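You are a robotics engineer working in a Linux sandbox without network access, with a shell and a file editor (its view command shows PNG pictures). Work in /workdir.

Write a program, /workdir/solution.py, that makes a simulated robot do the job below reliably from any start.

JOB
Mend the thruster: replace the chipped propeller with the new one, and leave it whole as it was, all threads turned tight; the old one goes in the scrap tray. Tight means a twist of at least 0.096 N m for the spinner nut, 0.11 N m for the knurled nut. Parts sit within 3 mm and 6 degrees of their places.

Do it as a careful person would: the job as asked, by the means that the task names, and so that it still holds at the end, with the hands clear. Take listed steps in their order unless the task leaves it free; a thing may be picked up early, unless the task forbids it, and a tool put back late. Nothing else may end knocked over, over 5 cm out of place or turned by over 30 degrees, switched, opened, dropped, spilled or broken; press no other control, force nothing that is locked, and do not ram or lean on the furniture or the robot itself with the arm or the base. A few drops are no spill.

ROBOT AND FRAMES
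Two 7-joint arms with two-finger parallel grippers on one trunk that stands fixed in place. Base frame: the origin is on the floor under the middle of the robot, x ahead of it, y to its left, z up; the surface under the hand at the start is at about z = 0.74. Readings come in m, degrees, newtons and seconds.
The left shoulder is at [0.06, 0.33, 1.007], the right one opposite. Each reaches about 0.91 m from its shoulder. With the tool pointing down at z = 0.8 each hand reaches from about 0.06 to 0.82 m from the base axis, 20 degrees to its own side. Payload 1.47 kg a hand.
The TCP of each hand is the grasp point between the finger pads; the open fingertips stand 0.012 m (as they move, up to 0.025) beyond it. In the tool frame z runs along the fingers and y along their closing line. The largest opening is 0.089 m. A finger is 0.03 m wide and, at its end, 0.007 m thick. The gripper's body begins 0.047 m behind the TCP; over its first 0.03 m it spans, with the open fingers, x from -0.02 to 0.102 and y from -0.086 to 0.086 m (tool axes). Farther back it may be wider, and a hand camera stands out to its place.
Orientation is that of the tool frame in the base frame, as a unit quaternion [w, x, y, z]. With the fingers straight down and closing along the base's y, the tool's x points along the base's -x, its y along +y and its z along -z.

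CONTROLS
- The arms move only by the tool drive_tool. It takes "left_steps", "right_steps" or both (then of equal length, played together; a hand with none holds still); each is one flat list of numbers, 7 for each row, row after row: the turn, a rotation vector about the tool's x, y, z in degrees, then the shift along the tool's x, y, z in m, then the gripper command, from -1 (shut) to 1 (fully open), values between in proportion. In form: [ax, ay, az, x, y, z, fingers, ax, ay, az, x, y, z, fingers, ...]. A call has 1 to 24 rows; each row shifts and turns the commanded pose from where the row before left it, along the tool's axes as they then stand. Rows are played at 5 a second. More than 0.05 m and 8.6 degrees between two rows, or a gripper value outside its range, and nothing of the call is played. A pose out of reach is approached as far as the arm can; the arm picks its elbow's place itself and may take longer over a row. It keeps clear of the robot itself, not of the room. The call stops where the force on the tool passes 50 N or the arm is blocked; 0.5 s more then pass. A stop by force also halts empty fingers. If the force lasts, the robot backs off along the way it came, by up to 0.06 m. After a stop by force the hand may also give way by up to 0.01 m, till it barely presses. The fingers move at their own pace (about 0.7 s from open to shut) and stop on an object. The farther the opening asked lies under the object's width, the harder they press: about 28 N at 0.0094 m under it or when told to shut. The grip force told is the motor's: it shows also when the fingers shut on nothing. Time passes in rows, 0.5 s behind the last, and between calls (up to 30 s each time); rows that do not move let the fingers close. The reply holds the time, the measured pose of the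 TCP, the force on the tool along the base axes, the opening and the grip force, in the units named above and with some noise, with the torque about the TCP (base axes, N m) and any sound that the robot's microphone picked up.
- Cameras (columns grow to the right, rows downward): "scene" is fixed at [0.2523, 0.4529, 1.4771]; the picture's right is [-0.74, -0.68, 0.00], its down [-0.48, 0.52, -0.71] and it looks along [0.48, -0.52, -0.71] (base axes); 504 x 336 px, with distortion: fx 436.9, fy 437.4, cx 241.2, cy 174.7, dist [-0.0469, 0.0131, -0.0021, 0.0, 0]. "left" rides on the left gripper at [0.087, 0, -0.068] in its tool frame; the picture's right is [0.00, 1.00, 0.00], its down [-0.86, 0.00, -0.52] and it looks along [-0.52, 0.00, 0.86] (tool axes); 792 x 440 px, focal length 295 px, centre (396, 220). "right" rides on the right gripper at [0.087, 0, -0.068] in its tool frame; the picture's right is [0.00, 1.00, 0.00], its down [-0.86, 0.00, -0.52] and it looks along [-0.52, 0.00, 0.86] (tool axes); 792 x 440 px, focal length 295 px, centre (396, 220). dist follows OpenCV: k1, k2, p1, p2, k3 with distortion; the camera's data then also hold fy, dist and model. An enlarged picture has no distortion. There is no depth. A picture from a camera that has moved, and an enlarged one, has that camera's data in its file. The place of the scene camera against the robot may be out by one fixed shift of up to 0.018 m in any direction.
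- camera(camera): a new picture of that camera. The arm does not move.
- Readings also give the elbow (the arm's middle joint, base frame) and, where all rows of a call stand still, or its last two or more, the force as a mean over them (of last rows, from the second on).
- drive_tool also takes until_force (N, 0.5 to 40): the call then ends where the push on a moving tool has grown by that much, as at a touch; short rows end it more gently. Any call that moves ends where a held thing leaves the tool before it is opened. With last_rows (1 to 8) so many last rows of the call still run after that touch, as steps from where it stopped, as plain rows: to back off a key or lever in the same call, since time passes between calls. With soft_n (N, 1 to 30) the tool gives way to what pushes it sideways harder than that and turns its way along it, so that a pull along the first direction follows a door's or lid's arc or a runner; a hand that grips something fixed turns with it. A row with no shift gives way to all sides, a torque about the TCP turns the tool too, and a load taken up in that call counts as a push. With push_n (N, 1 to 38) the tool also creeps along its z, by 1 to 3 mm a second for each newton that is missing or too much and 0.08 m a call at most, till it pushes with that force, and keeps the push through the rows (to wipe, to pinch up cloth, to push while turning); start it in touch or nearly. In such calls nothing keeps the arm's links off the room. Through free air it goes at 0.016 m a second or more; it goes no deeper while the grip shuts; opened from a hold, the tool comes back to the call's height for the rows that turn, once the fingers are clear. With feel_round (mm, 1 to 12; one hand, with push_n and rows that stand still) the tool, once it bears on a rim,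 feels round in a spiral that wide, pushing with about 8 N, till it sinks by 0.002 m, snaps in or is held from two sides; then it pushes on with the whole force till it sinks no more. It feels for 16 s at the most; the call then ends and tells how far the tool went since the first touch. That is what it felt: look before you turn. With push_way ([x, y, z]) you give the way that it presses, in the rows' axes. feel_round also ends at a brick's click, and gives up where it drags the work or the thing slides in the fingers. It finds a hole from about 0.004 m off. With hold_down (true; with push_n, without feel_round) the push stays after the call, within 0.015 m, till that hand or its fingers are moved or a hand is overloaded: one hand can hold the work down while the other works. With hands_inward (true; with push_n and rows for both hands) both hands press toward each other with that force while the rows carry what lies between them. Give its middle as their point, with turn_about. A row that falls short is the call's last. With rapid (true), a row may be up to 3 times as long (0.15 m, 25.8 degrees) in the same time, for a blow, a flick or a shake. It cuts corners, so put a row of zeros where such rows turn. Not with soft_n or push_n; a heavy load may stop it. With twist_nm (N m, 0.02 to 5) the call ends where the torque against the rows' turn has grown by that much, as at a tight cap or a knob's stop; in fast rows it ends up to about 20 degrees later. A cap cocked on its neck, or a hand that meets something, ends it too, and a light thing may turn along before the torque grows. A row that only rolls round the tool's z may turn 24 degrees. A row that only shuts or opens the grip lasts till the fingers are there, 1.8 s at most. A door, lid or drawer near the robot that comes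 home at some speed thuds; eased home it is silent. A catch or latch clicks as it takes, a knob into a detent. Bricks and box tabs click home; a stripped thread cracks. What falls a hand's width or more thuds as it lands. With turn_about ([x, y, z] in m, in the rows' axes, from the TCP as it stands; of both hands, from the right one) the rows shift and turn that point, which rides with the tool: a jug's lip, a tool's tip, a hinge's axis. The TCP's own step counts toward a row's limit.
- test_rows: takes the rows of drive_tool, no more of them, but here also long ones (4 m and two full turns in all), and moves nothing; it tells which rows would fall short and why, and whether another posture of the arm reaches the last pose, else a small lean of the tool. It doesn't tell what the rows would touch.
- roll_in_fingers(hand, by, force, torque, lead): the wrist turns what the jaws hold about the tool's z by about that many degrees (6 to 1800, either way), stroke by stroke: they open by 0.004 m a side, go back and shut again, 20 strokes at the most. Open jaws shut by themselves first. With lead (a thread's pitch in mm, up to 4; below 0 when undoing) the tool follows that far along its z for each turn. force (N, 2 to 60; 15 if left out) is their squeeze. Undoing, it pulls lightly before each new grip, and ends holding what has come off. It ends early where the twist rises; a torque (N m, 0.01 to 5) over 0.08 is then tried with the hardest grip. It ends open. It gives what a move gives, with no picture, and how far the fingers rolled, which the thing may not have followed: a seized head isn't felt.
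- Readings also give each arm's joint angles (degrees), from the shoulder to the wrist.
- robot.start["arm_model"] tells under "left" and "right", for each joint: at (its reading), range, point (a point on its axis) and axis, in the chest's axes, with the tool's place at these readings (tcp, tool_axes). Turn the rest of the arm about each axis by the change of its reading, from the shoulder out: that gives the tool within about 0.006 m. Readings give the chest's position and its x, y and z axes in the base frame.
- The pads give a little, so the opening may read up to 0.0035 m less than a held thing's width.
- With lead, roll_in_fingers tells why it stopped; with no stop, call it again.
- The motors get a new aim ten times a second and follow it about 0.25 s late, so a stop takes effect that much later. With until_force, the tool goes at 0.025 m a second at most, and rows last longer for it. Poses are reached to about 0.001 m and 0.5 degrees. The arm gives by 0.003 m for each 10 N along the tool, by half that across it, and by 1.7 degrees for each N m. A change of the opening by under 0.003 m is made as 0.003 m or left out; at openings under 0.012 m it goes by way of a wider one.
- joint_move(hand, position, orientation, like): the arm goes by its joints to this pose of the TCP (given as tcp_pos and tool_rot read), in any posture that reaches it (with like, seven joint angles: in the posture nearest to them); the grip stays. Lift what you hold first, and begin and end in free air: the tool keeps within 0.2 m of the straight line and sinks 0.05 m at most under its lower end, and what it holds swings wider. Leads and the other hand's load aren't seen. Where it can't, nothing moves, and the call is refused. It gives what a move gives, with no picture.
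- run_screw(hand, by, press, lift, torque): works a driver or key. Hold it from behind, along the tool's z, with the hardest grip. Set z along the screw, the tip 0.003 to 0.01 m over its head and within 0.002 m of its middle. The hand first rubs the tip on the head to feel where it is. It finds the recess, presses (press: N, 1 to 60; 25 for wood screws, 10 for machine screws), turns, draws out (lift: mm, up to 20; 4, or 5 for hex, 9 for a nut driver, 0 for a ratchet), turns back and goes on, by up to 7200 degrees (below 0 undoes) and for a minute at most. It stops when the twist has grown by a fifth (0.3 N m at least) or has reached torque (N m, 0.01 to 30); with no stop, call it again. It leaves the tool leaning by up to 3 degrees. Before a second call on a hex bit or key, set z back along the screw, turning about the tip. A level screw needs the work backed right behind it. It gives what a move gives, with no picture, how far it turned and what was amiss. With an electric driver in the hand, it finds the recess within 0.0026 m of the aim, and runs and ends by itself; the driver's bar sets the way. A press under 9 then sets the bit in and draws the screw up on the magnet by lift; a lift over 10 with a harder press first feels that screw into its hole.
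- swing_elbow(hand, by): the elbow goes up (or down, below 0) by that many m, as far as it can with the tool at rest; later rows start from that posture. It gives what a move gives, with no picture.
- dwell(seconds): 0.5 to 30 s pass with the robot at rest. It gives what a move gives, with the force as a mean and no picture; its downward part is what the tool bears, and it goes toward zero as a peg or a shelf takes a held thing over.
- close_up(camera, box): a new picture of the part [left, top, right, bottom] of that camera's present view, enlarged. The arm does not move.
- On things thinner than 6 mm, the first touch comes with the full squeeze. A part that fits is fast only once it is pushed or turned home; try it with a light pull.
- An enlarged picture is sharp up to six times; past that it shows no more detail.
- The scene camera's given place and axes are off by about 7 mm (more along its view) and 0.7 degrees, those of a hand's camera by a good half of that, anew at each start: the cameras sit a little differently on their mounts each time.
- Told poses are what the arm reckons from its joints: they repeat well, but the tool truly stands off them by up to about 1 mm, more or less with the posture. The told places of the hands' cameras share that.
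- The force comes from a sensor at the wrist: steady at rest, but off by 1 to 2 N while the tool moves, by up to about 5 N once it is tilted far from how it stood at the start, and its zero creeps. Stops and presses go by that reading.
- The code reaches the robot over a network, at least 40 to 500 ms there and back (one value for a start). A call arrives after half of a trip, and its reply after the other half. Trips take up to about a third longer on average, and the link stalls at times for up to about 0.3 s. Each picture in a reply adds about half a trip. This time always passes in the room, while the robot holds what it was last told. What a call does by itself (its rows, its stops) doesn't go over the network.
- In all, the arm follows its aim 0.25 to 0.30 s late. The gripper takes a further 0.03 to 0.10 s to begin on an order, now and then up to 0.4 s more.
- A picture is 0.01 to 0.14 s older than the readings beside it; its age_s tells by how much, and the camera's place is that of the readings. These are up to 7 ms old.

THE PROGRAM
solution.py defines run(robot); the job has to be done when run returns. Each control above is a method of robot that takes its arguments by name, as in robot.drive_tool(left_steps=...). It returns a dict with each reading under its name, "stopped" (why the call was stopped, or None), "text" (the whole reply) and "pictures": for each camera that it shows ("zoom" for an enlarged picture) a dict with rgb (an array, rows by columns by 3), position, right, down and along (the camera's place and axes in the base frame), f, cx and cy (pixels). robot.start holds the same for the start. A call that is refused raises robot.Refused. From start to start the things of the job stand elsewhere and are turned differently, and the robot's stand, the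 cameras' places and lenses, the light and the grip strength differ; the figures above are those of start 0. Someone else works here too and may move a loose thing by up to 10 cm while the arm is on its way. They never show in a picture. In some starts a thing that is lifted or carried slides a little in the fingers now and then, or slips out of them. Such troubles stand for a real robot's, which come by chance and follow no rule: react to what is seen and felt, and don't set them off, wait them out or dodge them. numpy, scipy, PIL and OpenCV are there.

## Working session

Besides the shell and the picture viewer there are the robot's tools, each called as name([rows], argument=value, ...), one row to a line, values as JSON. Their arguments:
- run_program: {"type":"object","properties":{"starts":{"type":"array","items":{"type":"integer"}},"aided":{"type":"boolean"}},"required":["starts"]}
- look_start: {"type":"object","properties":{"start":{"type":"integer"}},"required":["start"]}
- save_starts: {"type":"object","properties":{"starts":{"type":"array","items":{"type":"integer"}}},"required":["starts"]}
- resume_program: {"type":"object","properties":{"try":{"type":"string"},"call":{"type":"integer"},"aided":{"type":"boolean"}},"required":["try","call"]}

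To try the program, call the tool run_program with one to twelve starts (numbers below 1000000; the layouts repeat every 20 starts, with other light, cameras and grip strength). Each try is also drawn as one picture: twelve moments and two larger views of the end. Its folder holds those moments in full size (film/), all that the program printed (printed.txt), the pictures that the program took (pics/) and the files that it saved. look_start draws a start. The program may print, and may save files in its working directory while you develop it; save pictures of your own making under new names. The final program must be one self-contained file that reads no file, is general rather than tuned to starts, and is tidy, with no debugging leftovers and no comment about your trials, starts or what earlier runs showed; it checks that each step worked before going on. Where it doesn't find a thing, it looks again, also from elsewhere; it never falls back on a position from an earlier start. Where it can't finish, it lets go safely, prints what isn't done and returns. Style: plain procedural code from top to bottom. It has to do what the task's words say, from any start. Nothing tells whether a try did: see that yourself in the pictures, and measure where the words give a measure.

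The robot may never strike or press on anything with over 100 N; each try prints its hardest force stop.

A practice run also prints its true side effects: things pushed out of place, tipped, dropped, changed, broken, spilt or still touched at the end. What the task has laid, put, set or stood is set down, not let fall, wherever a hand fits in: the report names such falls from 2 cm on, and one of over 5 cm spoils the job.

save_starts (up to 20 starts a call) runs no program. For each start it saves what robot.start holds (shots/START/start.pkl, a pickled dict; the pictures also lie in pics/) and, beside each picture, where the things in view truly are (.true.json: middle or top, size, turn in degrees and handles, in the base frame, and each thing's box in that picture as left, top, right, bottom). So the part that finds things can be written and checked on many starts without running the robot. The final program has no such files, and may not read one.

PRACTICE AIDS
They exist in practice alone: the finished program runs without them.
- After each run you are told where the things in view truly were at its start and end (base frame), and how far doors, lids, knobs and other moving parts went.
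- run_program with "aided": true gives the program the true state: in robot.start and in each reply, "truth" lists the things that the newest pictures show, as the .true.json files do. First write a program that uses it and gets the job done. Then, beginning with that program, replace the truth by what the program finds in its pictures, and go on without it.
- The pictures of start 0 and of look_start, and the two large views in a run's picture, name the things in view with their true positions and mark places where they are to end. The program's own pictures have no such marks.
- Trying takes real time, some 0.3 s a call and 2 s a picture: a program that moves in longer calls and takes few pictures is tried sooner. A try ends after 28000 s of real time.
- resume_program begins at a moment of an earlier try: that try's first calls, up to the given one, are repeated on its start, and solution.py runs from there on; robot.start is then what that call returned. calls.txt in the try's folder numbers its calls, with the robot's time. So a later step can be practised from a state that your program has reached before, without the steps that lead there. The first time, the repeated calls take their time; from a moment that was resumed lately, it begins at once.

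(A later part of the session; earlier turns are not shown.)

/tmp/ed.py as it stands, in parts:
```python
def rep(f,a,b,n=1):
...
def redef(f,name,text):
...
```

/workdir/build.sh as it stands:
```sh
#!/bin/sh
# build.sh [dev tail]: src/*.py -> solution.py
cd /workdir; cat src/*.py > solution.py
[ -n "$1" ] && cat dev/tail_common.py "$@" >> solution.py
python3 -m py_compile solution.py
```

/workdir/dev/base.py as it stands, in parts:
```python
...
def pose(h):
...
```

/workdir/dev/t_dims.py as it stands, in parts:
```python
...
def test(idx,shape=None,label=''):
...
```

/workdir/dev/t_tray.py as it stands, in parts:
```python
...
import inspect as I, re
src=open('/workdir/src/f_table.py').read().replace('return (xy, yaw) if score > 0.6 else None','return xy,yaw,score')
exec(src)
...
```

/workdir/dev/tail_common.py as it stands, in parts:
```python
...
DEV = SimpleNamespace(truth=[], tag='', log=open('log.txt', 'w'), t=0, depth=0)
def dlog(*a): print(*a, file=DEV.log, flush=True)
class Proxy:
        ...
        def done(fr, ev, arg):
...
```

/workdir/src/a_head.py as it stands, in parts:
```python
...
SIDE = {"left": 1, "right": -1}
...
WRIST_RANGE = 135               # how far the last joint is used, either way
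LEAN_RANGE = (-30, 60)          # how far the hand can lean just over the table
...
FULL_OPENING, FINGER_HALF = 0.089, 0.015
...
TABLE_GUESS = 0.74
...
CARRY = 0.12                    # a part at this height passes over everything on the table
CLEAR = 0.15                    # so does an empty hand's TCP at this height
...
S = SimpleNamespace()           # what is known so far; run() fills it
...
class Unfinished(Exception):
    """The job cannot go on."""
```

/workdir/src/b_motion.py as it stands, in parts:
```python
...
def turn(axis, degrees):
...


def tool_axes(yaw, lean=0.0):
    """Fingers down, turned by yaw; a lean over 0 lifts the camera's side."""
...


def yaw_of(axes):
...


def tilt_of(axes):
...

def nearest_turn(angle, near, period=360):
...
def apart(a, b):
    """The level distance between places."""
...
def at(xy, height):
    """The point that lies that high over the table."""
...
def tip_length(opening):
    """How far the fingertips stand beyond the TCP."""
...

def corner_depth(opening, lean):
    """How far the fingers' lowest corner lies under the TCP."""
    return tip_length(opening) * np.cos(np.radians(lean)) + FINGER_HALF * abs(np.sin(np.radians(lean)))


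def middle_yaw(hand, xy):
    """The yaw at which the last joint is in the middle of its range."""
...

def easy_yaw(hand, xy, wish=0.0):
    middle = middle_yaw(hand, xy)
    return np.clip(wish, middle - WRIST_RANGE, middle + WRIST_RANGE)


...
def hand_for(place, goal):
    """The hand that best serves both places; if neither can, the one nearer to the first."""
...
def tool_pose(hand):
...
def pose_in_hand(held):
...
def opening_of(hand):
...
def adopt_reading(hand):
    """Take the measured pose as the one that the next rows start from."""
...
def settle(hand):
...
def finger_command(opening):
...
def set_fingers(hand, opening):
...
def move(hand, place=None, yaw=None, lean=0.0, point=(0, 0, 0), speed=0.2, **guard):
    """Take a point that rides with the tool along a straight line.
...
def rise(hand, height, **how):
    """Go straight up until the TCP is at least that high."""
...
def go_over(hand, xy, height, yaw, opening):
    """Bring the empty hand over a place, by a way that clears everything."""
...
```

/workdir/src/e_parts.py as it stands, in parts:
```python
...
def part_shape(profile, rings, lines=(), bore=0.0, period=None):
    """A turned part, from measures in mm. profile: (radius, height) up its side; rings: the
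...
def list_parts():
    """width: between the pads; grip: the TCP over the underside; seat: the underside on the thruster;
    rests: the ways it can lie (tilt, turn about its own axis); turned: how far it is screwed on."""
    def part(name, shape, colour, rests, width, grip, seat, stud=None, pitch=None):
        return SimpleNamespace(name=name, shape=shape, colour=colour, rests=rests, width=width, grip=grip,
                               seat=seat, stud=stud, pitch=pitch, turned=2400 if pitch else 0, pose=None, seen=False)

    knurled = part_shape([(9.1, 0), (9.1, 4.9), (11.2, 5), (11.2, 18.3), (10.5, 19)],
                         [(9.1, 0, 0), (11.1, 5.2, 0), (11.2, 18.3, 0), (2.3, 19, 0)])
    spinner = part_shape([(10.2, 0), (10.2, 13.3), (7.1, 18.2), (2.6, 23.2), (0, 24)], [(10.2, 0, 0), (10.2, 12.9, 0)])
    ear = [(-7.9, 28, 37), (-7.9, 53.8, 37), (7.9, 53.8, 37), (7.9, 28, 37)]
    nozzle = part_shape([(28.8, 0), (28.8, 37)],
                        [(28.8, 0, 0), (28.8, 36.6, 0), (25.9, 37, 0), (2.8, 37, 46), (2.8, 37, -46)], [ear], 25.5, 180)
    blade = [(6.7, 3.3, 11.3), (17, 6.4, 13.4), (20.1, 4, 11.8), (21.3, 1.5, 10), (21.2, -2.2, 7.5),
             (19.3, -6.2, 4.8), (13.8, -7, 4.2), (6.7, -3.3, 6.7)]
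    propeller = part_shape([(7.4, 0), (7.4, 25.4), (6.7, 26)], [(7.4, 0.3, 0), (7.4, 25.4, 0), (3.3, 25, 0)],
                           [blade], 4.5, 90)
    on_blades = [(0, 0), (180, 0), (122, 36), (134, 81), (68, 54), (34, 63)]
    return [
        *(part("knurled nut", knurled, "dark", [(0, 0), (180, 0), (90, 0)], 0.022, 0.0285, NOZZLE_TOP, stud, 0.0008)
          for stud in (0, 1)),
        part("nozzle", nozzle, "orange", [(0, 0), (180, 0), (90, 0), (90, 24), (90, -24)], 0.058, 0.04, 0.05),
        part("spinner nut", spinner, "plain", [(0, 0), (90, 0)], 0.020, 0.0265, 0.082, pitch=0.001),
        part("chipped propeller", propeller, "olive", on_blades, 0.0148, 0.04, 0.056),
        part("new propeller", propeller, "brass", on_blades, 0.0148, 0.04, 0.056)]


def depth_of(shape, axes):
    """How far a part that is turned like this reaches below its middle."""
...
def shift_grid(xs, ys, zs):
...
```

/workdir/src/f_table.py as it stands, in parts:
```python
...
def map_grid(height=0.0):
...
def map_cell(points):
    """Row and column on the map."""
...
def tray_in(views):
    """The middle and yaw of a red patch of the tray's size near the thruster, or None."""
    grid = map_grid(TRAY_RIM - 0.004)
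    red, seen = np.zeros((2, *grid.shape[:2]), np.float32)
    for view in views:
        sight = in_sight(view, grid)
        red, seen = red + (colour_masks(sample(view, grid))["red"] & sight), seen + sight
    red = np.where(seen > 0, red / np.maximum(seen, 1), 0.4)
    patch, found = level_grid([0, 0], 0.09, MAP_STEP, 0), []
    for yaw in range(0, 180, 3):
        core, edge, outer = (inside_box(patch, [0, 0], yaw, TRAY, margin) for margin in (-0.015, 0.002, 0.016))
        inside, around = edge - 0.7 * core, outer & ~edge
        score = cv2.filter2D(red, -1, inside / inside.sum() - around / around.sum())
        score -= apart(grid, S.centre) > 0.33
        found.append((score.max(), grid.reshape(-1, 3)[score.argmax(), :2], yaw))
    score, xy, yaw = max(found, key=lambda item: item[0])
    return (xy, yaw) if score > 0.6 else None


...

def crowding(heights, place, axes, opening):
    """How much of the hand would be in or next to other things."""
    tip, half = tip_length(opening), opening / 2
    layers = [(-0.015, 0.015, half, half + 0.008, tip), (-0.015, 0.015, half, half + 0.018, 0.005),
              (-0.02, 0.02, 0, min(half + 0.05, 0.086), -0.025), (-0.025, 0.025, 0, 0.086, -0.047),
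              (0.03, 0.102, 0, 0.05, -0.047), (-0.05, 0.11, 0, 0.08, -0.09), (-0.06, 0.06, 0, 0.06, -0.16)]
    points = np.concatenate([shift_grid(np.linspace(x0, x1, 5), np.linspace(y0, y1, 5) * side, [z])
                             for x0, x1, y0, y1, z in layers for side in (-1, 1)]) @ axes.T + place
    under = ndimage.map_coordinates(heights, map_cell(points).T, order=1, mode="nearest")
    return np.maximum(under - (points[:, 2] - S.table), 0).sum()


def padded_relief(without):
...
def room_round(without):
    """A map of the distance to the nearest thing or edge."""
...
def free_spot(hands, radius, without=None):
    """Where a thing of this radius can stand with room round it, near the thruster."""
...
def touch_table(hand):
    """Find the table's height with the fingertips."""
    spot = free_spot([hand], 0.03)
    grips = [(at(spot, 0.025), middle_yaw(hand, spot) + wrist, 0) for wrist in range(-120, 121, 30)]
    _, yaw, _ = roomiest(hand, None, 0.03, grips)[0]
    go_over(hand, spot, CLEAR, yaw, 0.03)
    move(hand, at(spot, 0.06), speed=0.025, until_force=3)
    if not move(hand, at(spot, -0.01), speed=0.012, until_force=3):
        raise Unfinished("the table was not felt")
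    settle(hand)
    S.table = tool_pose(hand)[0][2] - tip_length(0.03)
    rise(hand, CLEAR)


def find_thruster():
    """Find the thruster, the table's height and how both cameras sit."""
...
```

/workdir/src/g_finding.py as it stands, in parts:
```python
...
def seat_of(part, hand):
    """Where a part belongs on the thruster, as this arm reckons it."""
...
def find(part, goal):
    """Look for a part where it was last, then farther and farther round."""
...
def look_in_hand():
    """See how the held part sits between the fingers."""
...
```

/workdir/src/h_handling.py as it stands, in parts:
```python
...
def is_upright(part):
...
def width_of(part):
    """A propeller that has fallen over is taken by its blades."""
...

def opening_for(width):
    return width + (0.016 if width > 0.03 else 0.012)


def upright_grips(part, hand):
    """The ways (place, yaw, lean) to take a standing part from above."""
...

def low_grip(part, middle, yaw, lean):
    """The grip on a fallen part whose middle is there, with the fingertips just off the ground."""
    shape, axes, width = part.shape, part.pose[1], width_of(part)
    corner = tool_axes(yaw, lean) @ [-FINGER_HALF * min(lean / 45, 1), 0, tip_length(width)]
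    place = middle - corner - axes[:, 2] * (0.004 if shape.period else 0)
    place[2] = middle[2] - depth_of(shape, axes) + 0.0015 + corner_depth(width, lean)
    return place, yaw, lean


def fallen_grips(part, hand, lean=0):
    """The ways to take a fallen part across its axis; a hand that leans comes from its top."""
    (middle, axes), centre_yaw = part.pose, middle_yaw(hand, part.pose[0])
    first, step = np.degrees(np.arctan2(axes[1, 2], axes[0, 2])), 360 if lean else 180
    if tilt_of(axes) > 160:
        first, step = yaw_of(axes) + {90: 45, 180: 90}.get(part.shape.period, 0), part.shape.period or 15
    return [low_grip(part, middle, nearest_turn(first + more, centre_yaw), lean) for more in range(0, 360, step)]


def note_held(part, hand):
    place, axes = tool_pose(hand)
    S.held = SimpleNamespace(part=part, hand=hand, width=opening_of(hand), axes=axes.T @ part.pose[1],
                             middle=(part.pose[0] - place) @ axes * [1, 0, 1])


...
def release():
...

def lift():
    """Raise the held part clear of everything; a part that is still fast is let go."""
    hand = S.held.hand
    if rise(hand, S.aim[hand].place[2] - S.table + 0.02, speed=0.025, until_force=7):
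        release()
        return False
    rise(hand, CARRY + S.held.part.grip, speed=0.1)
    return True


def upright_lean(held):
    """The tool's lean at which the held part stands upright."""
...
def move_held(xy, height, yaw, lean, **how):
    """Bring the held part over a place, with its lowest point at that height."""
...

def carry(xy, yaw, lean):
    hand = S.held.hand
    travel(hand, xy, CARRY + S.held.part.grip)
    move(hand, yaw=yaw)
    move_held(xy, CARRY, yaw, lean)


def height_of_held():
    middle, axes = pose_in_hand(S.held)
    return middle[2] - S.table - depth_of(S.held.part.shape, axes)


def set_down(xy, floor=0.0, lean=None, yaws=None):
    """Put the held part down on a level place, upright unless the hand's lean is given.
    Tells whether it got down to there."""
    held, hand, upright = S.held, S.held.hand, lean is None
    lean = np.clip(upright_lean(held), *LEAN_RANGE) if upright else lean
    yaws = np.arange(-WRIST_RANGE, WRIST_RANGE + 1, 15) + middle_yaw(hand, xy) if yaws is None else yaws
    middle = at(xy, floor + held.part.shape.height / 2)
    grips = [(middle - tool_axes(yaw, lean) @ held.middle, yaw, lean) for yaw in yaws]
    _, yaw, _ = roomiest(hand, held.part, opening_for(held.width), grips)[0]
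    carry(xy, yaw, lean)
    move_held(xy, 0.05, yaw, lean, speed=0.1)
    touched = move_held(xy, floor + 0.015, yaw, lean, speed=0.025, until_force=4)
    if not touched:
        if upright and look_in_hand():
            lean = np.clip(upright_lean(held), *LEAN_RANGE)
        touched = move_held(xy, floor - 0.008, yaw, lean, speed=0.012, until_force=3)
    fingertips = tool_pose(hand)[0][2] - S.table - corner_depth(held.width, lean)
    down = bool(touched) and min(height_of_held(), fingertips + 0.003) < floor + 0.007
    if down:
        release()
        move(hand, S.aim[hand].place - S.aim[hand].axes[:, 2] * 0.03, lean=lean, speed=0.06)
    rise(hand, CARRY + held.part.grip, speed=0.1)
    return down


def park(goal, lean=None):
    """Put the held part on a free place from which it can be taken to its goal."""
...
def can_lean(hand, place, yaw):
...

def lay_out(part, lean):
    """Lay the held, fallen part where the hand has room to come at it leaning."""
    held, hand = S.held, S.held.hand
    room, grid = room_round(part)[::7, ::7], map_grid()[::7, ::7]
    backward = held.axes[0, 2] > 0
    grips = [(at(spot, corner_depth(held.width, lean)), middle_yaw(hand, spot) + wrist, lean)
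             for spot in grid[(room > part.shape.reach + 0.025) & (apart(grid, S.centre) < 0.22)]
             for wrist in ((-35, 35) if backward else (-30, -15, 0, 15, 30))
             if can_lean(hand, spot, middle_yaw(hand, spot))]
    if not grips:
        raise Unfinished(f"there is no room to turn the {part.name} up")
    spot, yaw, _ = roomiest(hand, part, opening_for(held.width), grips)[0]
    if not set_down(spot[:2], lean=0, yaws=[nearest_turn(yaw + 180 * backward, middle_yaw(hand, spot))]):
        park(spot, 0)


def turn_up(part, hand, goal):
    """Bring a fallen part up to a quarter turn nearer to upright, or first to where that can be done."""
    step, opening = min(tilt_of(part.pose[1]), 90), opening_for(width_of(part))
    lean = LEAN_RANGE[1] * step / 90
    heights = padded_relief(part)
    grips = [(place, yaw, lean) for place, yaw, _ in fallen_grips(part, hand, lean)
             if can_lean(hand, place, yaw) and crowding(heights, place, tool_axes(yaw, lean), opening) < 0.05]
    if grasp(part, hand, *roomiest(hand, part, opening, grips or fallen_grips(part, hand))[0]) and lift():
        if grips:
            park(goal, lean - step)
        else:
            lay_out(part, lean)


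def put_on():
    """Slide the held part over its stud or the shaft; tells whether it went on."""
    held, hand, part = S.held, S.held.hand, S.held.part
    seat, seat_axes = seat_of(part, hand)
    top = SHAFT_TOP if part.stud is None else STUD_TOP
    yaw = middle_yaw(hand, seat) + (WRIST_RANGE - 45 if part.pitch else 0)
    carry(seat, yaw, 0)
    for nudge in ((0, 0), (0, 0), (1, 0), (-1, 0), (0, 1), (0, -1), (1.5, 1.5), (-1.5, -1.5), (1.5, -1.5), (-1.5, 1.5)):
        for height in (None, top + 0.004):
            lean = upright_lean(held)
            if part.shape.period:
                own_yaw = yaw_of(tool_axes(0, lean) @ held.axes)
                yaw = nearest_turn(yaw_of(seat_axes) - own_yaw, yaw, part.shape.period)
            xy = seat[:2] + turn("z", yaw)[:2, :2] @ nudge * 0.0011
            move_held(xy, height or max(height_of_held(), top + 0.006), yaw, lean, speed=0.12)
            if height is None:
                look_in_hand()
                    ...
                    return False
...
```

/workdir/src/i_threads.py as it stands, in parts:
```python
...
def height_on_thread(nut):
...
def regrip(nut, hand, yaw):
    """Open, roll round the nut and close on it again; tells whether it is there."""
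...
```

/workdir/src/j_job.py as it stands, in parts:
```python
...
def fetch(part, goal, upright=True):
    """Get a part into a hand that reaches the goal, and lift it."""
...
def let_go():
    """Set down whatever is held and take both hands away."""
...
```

```bash
cd /workdir && cat src/i_threads.py src/j_job.py; cat dev/tail_common.py dev/tail_x.py dev/sum.sh dev/lib.py dev/ed.py
```

```text
# ---------------------------------------------------------------- threads

def height_on_thread(nut):
    return nut.seat + nut.pitch * np.clip(THREAD_TURNS - nut.turned / 360, 0, THREAD_TURNS)


def regrip(nut, hand, yaw):
    """Open, roll round the nut and close on it again; tells whether it is there."""
    set_fingers(hand, opening_for(nut.width))
    note_drift(hand)
    move(hand, at(seat_of(nut, hand)[0], height_on_thread(nut) + nut.grip), yaw)
    set_fingers(hand, 0)
    return abs(opening_of(hand) - nut.width) < 0.004


def unscrew(nut, hand):
    """Turn a nut off its thread and keep hold of it."""
    seat, axes = seat_of(nut, hand)
    middle, stroke = middle_yaw(hand, seat), 2 * WRIST_RANGE
    go_over(hand, seat, CLEAR, middle - WRIST_RANGE, opening_for(nut.width))
    settle(hand)
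    move(hand, at(seat, height_on_thread(nut) + nut.grip), speed=0.025, until_force=4)
    while nut.turned:
        held = regrip(nut, hand, middle - WRIST_RANGE)
        nut.turned = max(nut.turned - stroke, 0) if held else 0
        if not held:
            set_fingers(hand, opening_for(nut.width))
            return
        move(hand, at(seat, height_on_thread(nut) + nut.grip), middle + WRIST_RANGE)
    nut.pose = at(seat, height_on_thread(nut) + nut.shape.height / 2), axes
    note_held(nut, hand)


def tighten(nut, hand):
    """Turn a seated nut on, a little at a time; returns the greatest twist felt."""
    regrip(nut, hand, middle_yaw(hand, S.aim[hand].place) + 90)
    twists = []
    for _ in range(28):
        move(hand, yaw=S.aim[hand].yaw - 3)
        twists = sorted([*twists, S.reading[hand + "_moment"][2]])
        if len(twists) > 1 and twists[-2] >= TIGHT:
            break
    return twists[-2]


def screw_down():
    """Screw the held nut, which rests on its thread, down; tells whether it got tight."""
    hand, nut = S.held.hand, S.held.part
    seat = seat_of(nut, hand)[0]
    middle, first_yaw = middle_yaw(hand, seat), S.aim[hand].yaw
    move_held(seat, height_of_held() - nut.pitch / 2, middle - 90, S.aim[hand].lean, twist_nm=0.1)
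    release()
    nut.turned, tight = first_yaw - S.aim[hand].yaw, False
    while nut.turned < (THREAD_TURNS + 3) * 360 and not tight and regrip(nut, hand, middle + WRIST_RANGE):
        nut.turned += 2 * WRIST_RANGE
        seated = move(hand, at(seat, height_on_thread(nut) + nut.grip), middle - WRIST_RANGE, twist_nm=0.08)
        nut.turned -= S.aim[hand].yaw - (middle - WRIST_RANGE)
        if seated or nut.turned > (THREAD_TURNS + 1) * 360:
            tight = tighten(nut, hand) > 0.75 * TIGHT
            nut.turned += 30 if tight else 90
    set_fingers(hand, opening_for(nut.width))
    rise(hand, CLEAR, speed=0.1)
    return tight


# ---------------------------------------------------------------- the job

def fetch(part, goal, upright=True):
    """Get a part into a hand that reaches the goal, and lift it."""
    misses = 0
    for _ in range(16):
        if not part.seen and not part.turned:
            find(part, goal)
        hand = hand_for(part.pose[0], goal)
        if part.turned:
            unscrew(part, hand)
        elif upright and not is_upright(part):
            turn_up(part, hand, goal)
        else:
            grips = upright_grips(part, hand) if is_upright(part) else fallen_grips(part, hand)
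            grips = roomiest(hand, part, opening_for(width_of(part)), grips)
            misses += not grasp(part, hand, *grips[misses // 2 * 3 % len(grips)])
        if S.held and not lift() and part.pitch:
            part.turned = 540
        if S.held and reaches(hand, goal):
            return
        if S.held:
            park(goal, None if is_upright(part) else 0)
        part.seen = False
    raise Unfinished(f"the {part.name} could not be picked up")


def take_off(part):
    """Take a part off the thruster and put it on the table."""
    goal = part.pose[0]
    for _ in range(8):
        try:
            if not part.seen:
                find(part, goal)
            if not inside_box(part.pose[0], S.centre, S.heading, PLATE, 0.03):
                return
            fetch(part, goal, upright=False)
            park(goal, None if is_upright(part) else 0)
            return
        except Slipped:
            pass
    raise Unfinished(f"the {part.name} keeps slipping out")


def is_in_tray(part):
    find_tray(hand_for(S.centre, S.tray[0]))
    find(part, S.tray[0])
    return inside_box(part.pose[0], *S.tray, TRAY, -0.012)


def scrap(part):
    """Put a part down in the scrap tray."""
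    for _ in range(8):
        try:
            find_tray(hand_for(S.centre, S.tray[0] if S.tray else S.centre))
            fetch(part, S.tray[0], upright=False)
            lean = None if is_upright(part) else 0
            if not set_down(S.tray[0], TRAY_FLOOR, lean):
                park(S.tray[0], lean)
            elif is_in_tray(part):
                return
        except Slipped:
            pass
    raise Unfinished(f"the {part.name} is not in the tray")


def check_on(part):
    if not is_in_tray(part):
        scrap(part)


def is_seated(part):
    hand = hand_for(seat_of(part, "right")[0], S.centre)
    seat = seat_of(part, hand)[0]
    return (inspect(part, hand, seat[:2], part.seat + np.array([0, 0.003, 0.006]))
            and np.linalg.norm(part.pose[0] - seat) < 0.0025 and tilt_of(part.pose[1]) < 6)


def fit(part):
    """Put a part in its place on the thruster; a nut is turned tight."""
    goal = seat_of(part, "right")[0]
    for _ in range(8):
        try:
            part.seen = False
            fetch(part, goal)
            hand = S.held.hand
            if not put_on():
                rise(hand, CARRY + part.grip, speed=0.05)
                park(goal)
            elif part.pitch:
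                tight = screw_down()
                if tight and (is_seated(part) or part.turned > 4.5 * 360):
                    return
            else:
                release()
                rise(hand, CLEAR, speed=0.06)
                if is_seated(part):
                    return
        except Slipped:
            pass
    raise Unfinished(f"the {part.name} is not in its place")


def let_go():
    """Set down whatever is held and take both hands away."""
    try:
        if S.held:
            park(S.centre)
    except (Slipped, Unfinished):
        S.held = None
    for hand in SIDE:
        if S.fingers[hand] < -0.99:
            set_fingers(hand, opening_of(hand) + 0.012)
        stand_aside(hand)


def run(robot):
    S.robot, S.reading, S.table, S.held, S.tray = robot, robot.start, TABLE_GUESS, None, None
    S.aim, S.shaft, S.studs, S.yaw = {}, {}, {}, {}
    S.fingers = {hand: finger_command(opening_of(hand)) for hand in SIDE}
    S.mount = {hand: np.zeros(6) for hand in SIDE}
    for hand in SIDE:
        adopt_reading(hand)
    S.parts = list_parts()
    nut_a, nut_b, nozzle, spinner, old, new = S.parts
    steps = [(take_off, nut_a), (take_off, nut_b), (take_off, nozzle), (take_off, spinner), (scrap, old),
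             (fit, new), (fit, spinner), (fit, nozzle), (fit, nut_a), (fit, nut_b), (check_on, old)]
    try:
        find_thruster()
        for part in (nut_a, nut_b, nozzle, spinner, old):
            part.pose, part.seen = seat_of(part, hand_for(S.centre, S.centre)), True
        find(new, S.centre)
        while steps:
            step, part = steps[0]
            step(part)
            steps.pop(0)
        print("The thruster is mended.")
    except (Unfinished, robot.Refused) as reason:
        print(f"Stopped: {reason}. Not done:",
              ", ".join(f"{step.__name__.replace('_', ' ')} the {part.name}" for step, part in steps))
    let_go()


# ================================================================ dev only
import pickle, time, sys, traceback
np.set_printoptions(suppress=True, precision=1, linewidth=250)
LOG = []
DEV = SimpleNamespace(truth=[], tag='', log=open('log.txt', 'w'), t=0, depth=0)
def dlog(*a): print(*a, file=DEV.log, flush=True)
class Proxy:
    def __init__(self, robot): self.r = robot; self.start = robot.start; self.Refused = robot.Refused; self.n = 0
    def __getattr__(self, name):
        def f(**k):
            self.n += 1
            r = getattr(self.r, name)(**k)
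            if name in ('camera', 'close_up'): DEV.truth = r.get('truth') or []
            elif name not in ('dwell', 'test_rows'):
                h = k.get('hand') or ('left' if 'left_steps' in k else 'right')
                w, x, y, z = r[h + '_tool_rot']; A = Rotation.from_quat([x, y, z, w]).as_matrix()
                extra = ' | '.join(l for l in r['text'].split('\n') if not l.startswith(('left_', 'right_', 'chest', 'time_s', 'right joints', 'left joints')))
                dlog('      #%d %6.1f %s %s n%d' % (self.n, r['time_s'], name[:5], h[0], len(k.get(h + '_steps', [])) // 7), np.round(np.array(r[h + '_tcp_pos']) * 1000, 1), 'y%.1f l%.1f r%.1f' % (np.degrees(np.arctan2(-A[0, 1], A[1, 1])), np.degrees(np.arctan2(A[2, 0], -A[2, 2])), np.degrees(A[2, 1])),
                     'F', r[h + '_ft_force'], 'Mz', r[h + '_moment'][2], 'w', r[h + '_gripper_width'], r[h + '_gripper_force'], 'q', np.round(r[h + '_joint angles']).astype(int), extra[:150].replace('stopped in row', 'STOP').replace('the force on the tool changed by as much as asked', 'touch'))
            if 'time_s' in r: DEV.t = r['time_s']
            return r
        return f
_take = take_picture
def take_picture(hand, point=None, radius=0.03):
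    v = _take(hand, point, radius)
    d = {k: x for k, x in vars(v).items()}
    fr = sys._getframe(1)
    if fr.f_code.co_name == 'look_round': fr = fr.f_back
    part = fr.f_locals.get('part') or (S.held.part if S.held else None)
    d.update(rgb=cv2.imencode('.png', v.rgb.astype(np.uint8))[1], truth=DEV.truth, hand=hand, tag=DEV.tag, caller=fr.f_code.co_name, t=DEV.t, point=point, table=S.table, mount=S.mount[hand], shaft=dict(S.shaft), n=len(LOG),
             part=part and [p is part for p in S.parts].index(True), floors=fr.f_locals.get('floors'), centre_xy=getattr(S, 'centre', None), heading=getattr(S, 'heading', None), held=S.held and (S.held.middle, S.held.axes))
    LOG.append(0)
    with open('views.pkl', 'ab') as f: pickle.dump(d, f)
    dlog('      pic', d['n'], d['caller'])
    return v
def truth_of(part, near):
    word = {'nozzle': 'nozzle'}.get(part.name, part.name)
    T = [t for t in DEV.truth if word in t['name'] and 'centre' in t and 'goal' not in t['name']]
    return min(T, key=lambda t: np.linalg.norm(np.array(t['centre']) - near), default=None)
def versus(part, pose):
    t = truth_of(part, pose[0])
    s = 'at %s tilt %.1f yaw %.1f' % (pose[0] * 1000, tilt_of(pose[1]), yaw_of(pose[1]))
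    return s + (' | err %s true tilt %s yaw %s' % ((pose[0] - t['centre']) * 1000, t['tilt'], t['yaw']) if t else ' | no truth')
def brief(x):
    if isinstance(x, SimpleNamespace): return getattr(x, 'name', 'ns')
    if isinstance(x, np.ndarray): return str(x * 1000) if x.ndim == 1 else 'M'
    if isinstance(x, (list, tuple)): return '[' + ','.join(brief(y) for y in x[:4]) + ']'
    if isinstance(x, float): return '%.4g' % x
    return str(x)
def traced(name):
    f = globals()[name]
    def g(*a, **k):
        pad = '  ' * DEV.depth; dlog('>%s%s(%s) t=%.0f' % (pad, name, ', '.join(map(brief, a)), DEV.t)); DEV.depth += 1; t0 = time.process_time()
        try: r = f(*a, **k)
        except Exception as e:
            dlog('<%s%s RAISED %r' % (pad, name, e)); raise
        finally: DEV.depth -= 1
        more = ''
        if name == 'examine': more = ' share %.2f ' % r[0] + (versus(a[0], r[1]) + ' col %.2f' % np.median([colour_share(a[0], r[1], v) for v in a[1]]) if r[1] else '')
        if name == 'inspect' and not r: more = ' TRUE %s' % (truth_of(a[0], at(a[2], 0)),)
        if name == 'screw_down': more = ' turned %s' % [round(p.turned) for p in S.parts]
        if name == 'look_in_hand': more = ' share %.2f mid %s lean %.1f ' % (DEV.best, S.held.middle * 1000, upright_lean(S.held)) + versus(S.held.part, pose_in_hand(S.held))
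        if name == 'calibrate' and r: more = ' mount %s shaft %s yaw %.2f' % (S.mount[a[0]] * 1000, S.shaft[a[0]] * 1000, S.yaw[a[0]])
        if name == 'touch_table': more = ' %.4f' % S.table
        if name == 'survey': more = ' tray %s' % brief(S.tray); cv2.imwrite('free%d.png' % len(LOG), S.free.astype(np.uint8) * 255)
        if name in ('set_down', 'put_on') and S.held: more = ' height %.1f' % (height_of_held() * 1000)
        dlog('<%s%s -> %s%s cpu %.1f' % (pad, name, '' if name == 'examine' else brief(r), more, time.process_time() - t0))
        return r
    g.__name__ = name; globals()[name] = g
def _spy(frame, event, arg):
    if event == 'call' and frame.f_code.co_name in ('look_in_hand',):
        frame.f_trace_lines = False
        def done(fr, ev, arg):
            if ev == 'return': DEV.best = fr.f_locals.get('best', fr.f_locals.get('share'))
            return done
        return done
for _n in 'thruster_candidates calibrate survey touch_table likely_places examine inspect find look_in_hand grasp lift set_down park fetch put_on unscrew tighten screw_down take_off scrap is_seated fit let_go free_spot turn_up lay_out check_on'.split():
    if _n in globals(): traced(_n)
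_run = run
def run(robot):
    sys.settrace(_spy)
    try: _run(Proxy(robot))
    except Exception: dlog(traceback.format_exc()); print(traceback.format_exc()[-600:])
    finally: sys.settrace(None)
def run(robot):
    R = Proxy(robot)
    S.robot, S.reading, S.table, S.held, S.tray = R, robot.start, TABLE_GUESS, None, None
    S.aim = {}; S.fingers = {hand: finger_command(opening_of(hand)) for hand in SIDE}
    for hand in SIDE: adopt_reading(hand)
    for hand in SIDE:
        s = SIDE[hand]
        for xy in ([.535, .03*s], [.485, .12*s], [.36, 0], [.66, .13*s], [.38, .2*s], [.485, -.08*s], [.585, -.08*s]):
            dlog('== ', hand, xy)
            for w in (-135, 135, -135, 135):
                go_over(hand, np.array(xy), CLEAR, middle_yaw(hand, xy) + w, 0.03)
    for dz in (0.0003, 0.0006, 0.001, 0.002, 0.003, 0.005):
        try:
            R.drive_tool(right_steps=[0,0,23,0,0,-dz,0, 0,0,-23,0,0,dz,0]); print(dz, 'ok')
        except robot.Refused as e: print(dz, e)
#!/bin/sh
# sum.sh run_dir : key lines of the dev log
grep -E '^<' $1/log.txt | grep -E 'RAISED|calibrate|touch_table|examine|look_in_hand|tighten|screw_down|put_on|False|likely|turn_up|Traceback' | sed 's/ cpu .*//; s/np.float64//g; s/  */ /g' | cut -c1-${2:-170}
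import sys,glob; sys.path.insert(0,'/workdir/dev')
from views import *
for f in sorted(glob.glob('/workdir/src/*.py')): exec(compile(open(f).read(),f,'exec'))
S.table=0.74
np.set_printoptions(suppress=True,precision=2,linewidth=200)
def overlay(shape,pose,v,sc=1,half=None):
    im=cv2.resize(np.clip(v.rgb*1.0,0,255).astype(np.uint8),None,fx=sc,fy=sc,interpolation=cv2.INTER_CUBIC)
    P,N=outline(shape,pose,v)
    for p in project(v,P): cv2.circle(im,tuple(int(round(x)) for x in ((p+0.5)*sc-0.5)*16),16,(0,255,255),-1,cv2.LINE_AA,4)
    if half:
        c=project(v,pose[0])*sc; r=half*pixels_per_metre(v,pose[0])*sc
        M=np.array([[1,0,r-c[0]],[0,1,r-c[1]]])*(200/r)
        im=cv2.warpAffine(im,M,(400,400),flags=cv2.INTER_LINEAR)
    return im
def tr(v,word,near=None):
    T=[t for t in v.truth if word in t['name'] and 'centre' in t]
    if near is not None: T.sort(key=lambda t:np.linalg.norm(np.array(t['centre'])-near))
    return T[0] if T else None
def rep(f,a,b,n=1):
    p='/workdir/src/'+f if '/' not in f else '/workdir/'+f; s=open(p).read()
    assert s.count(a)>=1,(f,a)
    assert n==0 or s.count(a)==n,(f,a,s.count(a))
    open(p,'w').write(s.replace(a,b))
def redef(f,name,text):
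    import re
    p='/workdir/src/'+f; s=open(p).read()
    m=re.search(r'^def '+name+r'\(.*?(?=^def |^# ----|\Z)',s,re.S|re.M); assert m,name
    t=text.strip('\n')
    tail=s[m.end():]
    s=s[:m.start()]+(t+'\n'+('\n\n' if tail else '') if t else '')+tail
    open(p,'w').write(s.rstrip('\n')+'\n')
```

```bash
cd /workdir && cp -r src /tmp/src_bak1 && cat > /tmp/e1.py <<'EOF'
exec(open('/workdir/dev/ed.py').read())
rep('e_parts.py','''    knurled = part_shape([(9.1, 0), (9.1, 4.9), (11.2, 5), (11.2, 18.3), (10.5, 19)],
                         [(9.1, 0, 0), (11.1, 5.2, 0), (11.2, 18.3, 0), (2.3, 19, 0)])
    spinner = part_shape([(10.2, 0), (10.2, 13.3), (7.1, 18.2), (2.6, 23.2), (0, 24)], [(10.2, 0, 0), (10.2, 12.9, 0)])
''','''    knurled = part_shape([(9, 0), (9, 4.9), (10.9, 5), (10.9, 18.4), (10.4, 19)],
                         [(9, 0, 0), (10.9, 5.2, 0), (10.9, 18.4, 0), (10.4, 19, 0), (2.3, 19, 0)])
    spinner = part_shape([(10, 0), (10, 13.3), (7.1, 19.3), (2.6, 23.5), (0, 24)], [(10, 0, 0), (10, 13.3, 0)])
''')
rep('e_parts.py','turned=2400 if pitch else 0, pose=None, seen=False)','turned=2290 if pitch else 0,\n                               pose=None, seen=False, missed=[])')
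rep('f_table.py','score > 0.6 else','score > 0.5 else')
redef('f_table.py','crowding','''
def crowding(heights, grip):
    """How much of the open hand would be in or next to other things."""
    opening = opening_for(grip.width)
    tip, half = tip_length(opening), opening / 2
    layers = [(-0.015, 0.015, half, half + 0.008, tip), (-0.015, 0.015, half, half + 0.018, 0.005),
              (-0.02, 0.02, 0, min(half + 0.05, 0.086), -0.025), (-0.025, 0.025, 0, 0.086, -0.047),
              (0.03, 0.102, 0, 0.05, -0.047), (-0.05, 0.11, 0, 0.08, -0.09), (-0.06, 0.06, 0, 0.06, -0.16)]
    points = np.concatenate([shift_grid(np.linspace(x0, x1, 5), np.linspace(y0, y1, 5) * side, [z])
                             for x0, x1, y0, y1, z in layers for side in (-1, 1)])
    points = points @ tool_axes(grip.yaw, grip.lean).T + grip.place
    under = ndimage.map_coordinates(heights, map_cell(points).T, order=1, mode="nearest")
    return np.maximum(under - (points[:, 2] - S.table), 0).sum()
''')
redef('f_table.py','roomiest','''
def new_grip(place, yaw, lean, width, cost=0.0):
    """A pose of the hand round something that wide; the cost counts against it."""
    return SimpleNamespace(place=place, yaw=yaw, lean=lean, width=width, cost=cost)


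def roomiest(hand, part, grips):
    """The grip that has most room, is easy for the arm and is unlike those that missed."""
    heights, costs = padded_relief(part), []
    for grip in grips:
        wrist = abs(grip.yaw - middle_yaw(hand, grip.place))
        alike = sum(np.exp(-((nearest_turn(grip.yaw - miss.yaw, 0, 180) / 25) ** 2 + ((grip.lean - miss.lean) / 20) ** 2
                             + (np.linalg.norm(grip.place - miss.place) / 0.007) ** 2))
                    for miss in (part.missed if part else []))
        costs.append(grip.cost + crowding(heights, grip) + 0.3 * alike + 0.02 * max(wrist - WRIST_RANGE, 0)
                     + 2e-4 * wrist + 0.05 * apart(grip.place, S.centre))
    return grips[np.argmin(costs)]
''')
rep('f_table.py','''    grips = [(at(spot, 0.025), middle_yaw(hand, spot) + wrist, 0) for wrist in range(-120, 121, 30)]
    _, yaw, _ = roomiest(hand, None, 0.03, grips)[0]
    go_over(hand, spot, CLEAR, yaw, 0.03)
''','''    grips = [new_grip(at(spot, 0.025), yaw, 0, 0.018) for yaw in wrist_yaws(hand, spot)]
    go_over(hand, spot, CLEAR, roomiest(hand, None, grips).yaw, 0.03)
''')
rep('b_motion.py','def easy_yaw(','''def wrist_yaws(hand, xy):
    return middle_yaw(hand, xy) + np.arange(-WRIST_RANGE, WRIST_RANGE + 1, 15)


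def easy_yaw(''')
rep('b_motion.py','def corner_depth(','''def opening_for(width):
    return width + (0.016 if width > 0.03 else 0.012)


def corner_depth(''')
h='h_handling.py'
redef(h,'opening_for','')
redef(h,'width_of','')
redef(h,'upright_grips','''
def with_offsets(grips):
    """The grips, and for tight places the same with the fingers to one side or higher up."""
    return [new_grip(grip.place + turn("z", grip.yaw) @ [aside, 0, up], grip.yaw, grip.lean, grip.width,
                     grip.cost + 5 * abs(aside) + 8 * up)
            for grip in grips for aside in (0, -0.007, 0.007) for up in (0, 0.007)]


def upright_grips(part, hand):
    """The ways to take a standing part from above."""
    middle, axes = part.pose
    yaws = wrist_yaws(hand, middle)
    if part.shape.period == 180:
        yaws = [nearest_turn(yaw_of(axes) + quarter, middle_yaw(hand, middle)) for quarter in (-90, 90)]
    axis = axes[:, 2] if tilt_of(axes) > 5 else np.array([0, 0, 1.0])
    place = middle + axis * (part.grip - part.shape.height / 2)
    return [new_grip(place, yaw, np.degrees(np.arctan2(axis @ turn("z", yaw)[:, 0], axis[2])), part.width)
            for yaw in yaws]
''')
redef(h,'low_grip','''
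def low_grip(part, hand, yaw, lean, width, cost=0.0):
    """A grip on a fallen part with the fingertips just off the ground."""
    shape, (middle, axes) = part.shape, part.pose
    corner = tool_axes(yaw, lean) @ [-FINGER_HALF * min(lean / 45, 1), 0, tip_length(width)]
    place = middle - corner - axes[:, 2] * (0.004 if shape.period else 0)
    place[2] = middle[2] - depth_of(shape, axes) + 0.0015 + corner_depth(width, lean)
    return new_grip(place, nearest_turn(yaw, middle_yaw(hand, middle)), lean, width, cost)
''')
redef(h,'fallen_grips','''
def fallen_grips(part, hand, lean=0):
    """The ways to take a fallen part across its axis, a propeller by its blades. A hand that leans
    comes from the part's top; one that doesn't may also take it by its ends."""
    shape, axes = part.shape, part.pose[1]
    width = 1.75 * shape.reach if shape.period == 90 else part.width
    first, step = np.degrees(np.arctan2(axes[1, 2], axes[0, 2])), 360 if lean else 180
    if tilt_of(axes) > 160:
        first, step = yaw_of(axes) + {90: 45, 180: 90}.get(shape.period, 0), shape.period or 15
    grips = [low_grip(part, hand, first + more, lean, width) for more in range(0, 360, step)]
    if not lean and 60 < tilt_of(axes) < 140:
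        grips += [low_grip(part, hand, first + more, 0, shape.height, 0.15) for more in (-90, 90)]
    return grips
''')
redef(h,'grasp','''
def grasp(part, hand, grips):
    """Close the fingers on a part that has been seen; tells whether they hold it."""
    grip = roomiest(hand, part, with_offsets(grips))
    above = grip.place - tool_axes(grip.yaw, grip.lean)[:, 2] * 0.04
    go_over(hand, above, max(CLEAR, above[2] - S.table), grip.yaw, opening_for(grip.width))
    if grip.lean:
        move(hand, lean=grip.lean)
    blocked = move(hand, above, grip.yaw, grip.lean, speed=0.025, until_force=4)
    if not blocked:
        settle(hand)
        move(hand, grip.place, grip.yaw, grip.lean, speed=0.02, until_force=4)
    if not blocked and np.linalg.norm(tool_pose(hand)[0] - grip.place) < 0.004:
        set_fingers(hand, 0)
        if abs(opening_of(hand) - grip.width) < 0.004 + abs(grip.width - part.width) / 5:
            note_held(part, hand)
            part.missed = []
            return True
        set_fingers(hand, opening_for(grip.width))
    part.missed.append(grip)
    rise(hand, CLEAR, speed=0.1)
    return False
''')
redef(h,'lift','''
def lift():
    """Raise the held part clear of everything; a part that is still fast is let go."""
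    hand, high = S.held.hand, CARRY + S.held.part.grip
    if rise(hand, min(high, S.aim[hand].place[2] - S.table + 0.035), speed=0.025, until_force=7):
        release()
        return False
    rise(hand, high, speed=0.1)
    return True
''')
redef(h,'carry','''
def carry(xy, yaw, lean):
    """Take the held part over a place; a long roll is made on the spot, where it is quick."""
    hand = S.held.hand
    for end, spot in ((None, S.aim[hand].place), (yaw, xy)):
        middle = middle_yaw(hand, spot)
        if end is None and abs(S.aim[hand].yaw - middle) > 60 and apart(spot, xy) > 0.06:
            move(hand, yaw=middle)
    if abs(yaw - S.aim[hand].yaw) > 90:
        move_held(xy, CARRY, middle_yaw(hand, xy), 0)
        move(hand, yaw=yaw)
    move_held(xy, CARRY, yaw, lean)
''')
redef(h,'carry','''
def carry(xy, yaw, lean):
    """Take the held part over a place, with the wrist near its middle on the way."""
    hand = S.held.hand
    here = S.aim[hand].place
    if abs(S.aim[hand].yaw - middle_yaw(hand, here)) > 60:
        move(hand, yaw=middle_yaw(hand, here))
    if abs(yaw - middle_yaw(hand, xy)) > 60:
        move_held(xy, CARRY, middle_yaw(hand, xy), 0)
        move(hand, yaw=yaw)
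    move_held(xy, CARRY, yaw, lean)
''')
redef(h,'set_down','''
def set_down(xy, floor=0.0, lean=None, yaws=None):
    """Put the held part down on a level place, upright unless the hand's lean is given.
    Tells whether it got down to there."""
    held, hand, upright = S.held, S.held.hand, lean is None
    lean = np.clip(upright_lean(held), *LEAN_RANGE) if upright else lean
    middle = at(xy, floor + held.part.shape.height / 2)
    yaw = roomiest(hand, held.part, [new_grip(middle - tool_axes(yaw, lean) @ held.middle, yaw, lean, held.width)
                                     for yaw in yaws or wrist_yaws(hand, xy)]).yaw
    carry(xy, yaw, lean)
    move_held(xy, 0.05, yaw, lean, speed=0.1)
    touched = move_held(xy, floor + 0.015, yaw, lean, speed=0.025, until_force=4)
    if not touched:
        if upright and look_in_hand():
            lean = np.clip(upright_lean(held), *LEAN_RANGE)
        lowest = min(-0.008, height_of_held() - height_of_fingers() - 0.003)
        touched = move_held(xy, floor + lowest, yaw, lean, speed=0.012, until_force=3)
    down = bool(touched) and min(height_of_held(), height_of_fingers() + 0.003) < floor + 0.007
    if down:
        release()
        move(hand, S.aim[hand].place - S.aim[hand].axes[:, 2] * 0.03, lean=lean, speed=0.06)
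    rise(hand, CARRY + held.part.grip, speed=0.1)
    return down
''')
rep(h,'def set_down(','''def height_of_fingers():
    hand = S.held.hand
    return tool_pose(hand)[0][2] - S.table - corner_depth(S.held.width, S.aim[hand].lean)


def set_down(''')
redef(h,'lay_out','''
def lay_out(part, lean):
    """Lay the held, fallen part where the hand has room to come at it leaning."""
    held, hand = S.held, S.held.hand
    ahead = min((nearest_turn(grip.yaw - S.aim[hand].yaw, 0) for grip in fallen_grips(part, hand, lean)), key=abs)
    room, grid = room_round(part)[::7, ::7], map_grid()[::7, ::7]
    grips = [new_grip(at(spot, corner_depth(held.width, lean)), middle_yaw(hand, spot) + wrist, lean, held.width)
             for spot in grid[(room > part.shape.reach + 0.025) & (apart(grid, S.centre) < 0.22)]
             for wrist in (-35, -20, 0, 20, 35)
             if can_lean(hand, spot, middle_yaw(hand, spot)) and abs(nearest_turn(wrist - ahead, 0)) < 146]
    if not grips:
        raise Unfinished(f"there is no room to turn the {part.name} up")
    grip = roomiest(hand, part, grips)
    if not set_down(grip.place[:2], lean=0, yaws=[nearest_turn(grip.yaw - ahead, middle_yaw(hand, grip.place))]):
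        park(grip.place, 0)
''')
redef(h,'turn_up','''
def turn_up(part, hand, goal):
    """Bring a fallen part up to a quarter turn nearer to upright, or first to where that can be done."""
    step = min(tilt_of(part.pose[1]), 90)
    lean, heights = LEAN_RANGE[1] * step / 90, padded_relief(part)
    grips = [grip for grip in fallen_grips(part, hand, lean)
             if can_lean(hand, grip.place, grip.yaw) and crowding(heights, grip) < 0.05 and len(part.missed) % 4 < 2]
    if grasp(part, hand, grips or fallen_grips(part, hand)) and lift():
        if grips:
            park(goal, lean - step)
        else:
            lay_out(part, lean)
''')
rep(h,'yaw = middle_yaw(hand, seat) + (WRIST_RANGE - 45 if part.pitch else 0)','yaw = middle_yaw(hand, seat) + (45 if part.pitch else 0)')
redef('i_threads.py','unscrew','''
def unscrew(nut, hand):
    """Turn a nut off its thread and keep hold of it; the last stroke ends with the wrist in its middle."""
    seat, axes = seat_of(nut, hand)
    middle = middle_yaw(hand, seat)
    go_over(hand, seat, CLEAR, middle - WRIST_RANGE, opening_for(nut.width))
    settle(hand)
    move(hand, at(seat, height_on_thread(nut) + nut.grip), speed=0.025, until_force=4)
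    while nut.turned:
        if not regrip(nut, hand, middle - WRIST_RANGE):
            nut.turned = 0
            set_fingers(hand, opening_for(nut.width))
            return
        end = WRIST_RANGE if nut.turned > WRIST_RANGE else 0
        nut.turned = max(nut.turned - 2 * WRIST_RANGE, 1) if end else 0
        move(hand, at(seat, height_on_thread(nut) + nut.grip), middle + end)
    nut.pose = at(seat, height_on_thread(nut) + nut.shape.height / 2), axes
    note_held(nut, hand)
''')
rep('i_threads.py','middle - 90, S.aim[hand].lean','middle - WRIST_RANGE, S.aim[hand].lean')
rep('j_job.py','''            grips = upright_grips(part, hand) if is_upright(part) else fallen_grips(part, hand)
            grips = roomiest(hand, part, opening_for(width_of(part)), grips)
            misses += not grasp(part, hand, *grips[misses // 2 * 3 % len(grips)])
''','''            grasp(part, hand, upright_grips(part, hand) if is_upright(part) else fallen_grips(part, hand))
''')
rep('j_job.py','    misses = 0\n','')
EOF
python3 /tmp/e1.py && grep -n "width_of" src/*.py; cat dev/t_dims.py | head -40; ls /tmp/hand.pkl
```

```text
exec(open('/workdir/dev/lib.py').read())
S.parts=list_parts()
V=pickle.load(open('/tmp/hand.pkl','rb'))
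for v in V: v.rgb=v.rgb.astype(np.float32)
def test(idx,shape=None,label=''):
    E=[];T=[]
    for v in V:
        if v.part not in idx: continue
        part=S.parts[v.part]; sh=shape or part.shape
        p0=v.tool[0]+v.tool[1]@v.held[0]; t=tr(v,part.name,p0)
        pose,share=fit_pose(sh,(np.array(t['centre'])+0,v.tool[1]@v.held[1]),[v],v.tool[1],[0.003,0.0005,0.003,0.3,3,5])
        E.append([*(pose[0]-t['centre'])@v.tool[1]*1000,share,tilt_of(pose[1])-t['tilt']])
    E=np.array(E); print(label,len(E),'mean',E.mean(0),'sd',E.std(0))
if __name__=='__main__':
  test((0,1),None,'now')
  for r,rings in ((11.0,[(9.1,0,0),(11.0,5.2,0),(11.0,18.3,0),(2.3,19,0)]),(11.0,[(9.0,0,0),(11.0,5.2,0),(11.0,18.4,0),(10.4,19,0),(2.3,19,0)]),(11.0,[(9.0,0,0),(11.0,5.2,0),(10.5,19,0),(2.3,19,0)]),(11.1,[(9.0,0,0),(11.1,5.2,0),(11.0,18.5,0),(10.5,19,0),(2.25,19,0)])):
    test((0,1),part_shape([(9.1,0),(9.1,4.9),(r,5),(r,18.3),(10.5,19)],rings),rings)
  test((3,),None,'spinner')
  for r,h in ((10.2,12.9),(10.0,13.2),(10.0,13.5),(10.2,13.4)):
    test((3,),part_shape([(r,0),(r,13.3),(7.1,19.3),(2.6,23.5),(0,24)],[(r,0,0),(r,h,0)]),(r,h))
  test((2,),None,'nozzle'); test((4,),None,'old'); test((5,),None,'new')
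/tmp/hand.pkl
```

```bash
cd /workdir && cat > /tmp/t.py <<'EOF'
__name__='x'
exec(open('/workdir/dev/t_dims.py').read())
test((0,1),None,'knurled'); test((3,),None,'spinner'); test((2,),None,'nozzle'); test((4,5),None,'prop')
EOF
python3 /tmp/t.py
cat > dev/tail_drop.py <<'EOF'
PLAN = [(5, 3), (0, 3), (1, 0), (2, 2), (3, 3)]
def run(robot):
    sys.settrace(_spy)
    robot = Proxy(robot)
    rng = np.random.default_rng(int(abs(robot.start['right_tcp_pos'][0] * 1e4 + robot.start['left_tcp_pos'][1] * 1e5)))
    S.robot, S.reading, S.table, S.held, S.tray = robot, robot.start, TABLE_GUESS, None, None
    S.aim, S.shaft, S.studs, S.yaw = {}, {}, {}, {}
    S.fingers = {hand: finger_command(opening_of(hand)) for hand in SIDE}
    S.mount = {hand: np.zeros(6) for hand in SIDE}
    for hand in SIDE: adopt_reading(hand)
    S.parts = list_parts()
    try:
        find_thruster()
        for part in S.parts[:5]:
            part.pose, part.seen = seat_of(part, hand_for(S.centre, S.centre)), True
        find(S.parts[5], S.centre)
        for k, count in PLAN:
            part = S.parts[k]; goal = seat_of(part, 'right')[0]
            try:
                for n in range(count + 1):
                    t0 = DEV.t
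                    for _ in range(5):
                        try: fetch(part, goal); break
                        except Slipped: pass
                    if n: dlog('@@ recovered', part.name, 'in %.0f s' % (DEV.t - t0))
                    try:
                        if n == count: park(goal); break
                        hand = S.held.hand
                        spot = free_spot([hand], part.shape.reach, part)
                        way = spot - S.centre; way /= np.linalg.norm(way)
                        xy = S.centre + way * rng.uniform(0.06, 0.13)
                        carry(xy, middle_yaw(hand, xy) + rng.uniform(-50, 50), rng.uniform(-25, 35))
                        set_fingers(hand, 0.08)
                        held, S.held = S.held, None
                        part.pose, part.seen = pose_in_hand(held), False
                        dlog('@@ dropped', part.name, xy * 1000)
                    except Slipped: pass
            except (Unfinished, robot.Refused) as e:
                dlog('@@ FAILED', part.name, e); S.held = None
        let_go()
    except Exception: dlog(traceback.format_exc()); print(traceback.format_exc()[-600:])
    finally: sys.settrace(None)
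EOF
./build.sh dev/tail_drop.py
```

```text
knurled 24 mean [-0.77  0.15  0.12  0.83  0.56] sd [0.46 0.49 0.65 0.04 0.6 ]
spinner 11 mean [-0.16  0.31 -0.56  0.68  0.99] sd [0.59 0.33 0.78 0.05 0.74]
nozzle 9 mean [ 0.29  0.22 -0.3   0.77 -0.03] sd [0.45 0.44 0.65 0.03 0.4 ]
prop 11 mean [ 0.24  0.19 -0.87  0.67  0.89] sd [0.54 0.28 0.86 0.03 0.71]
```

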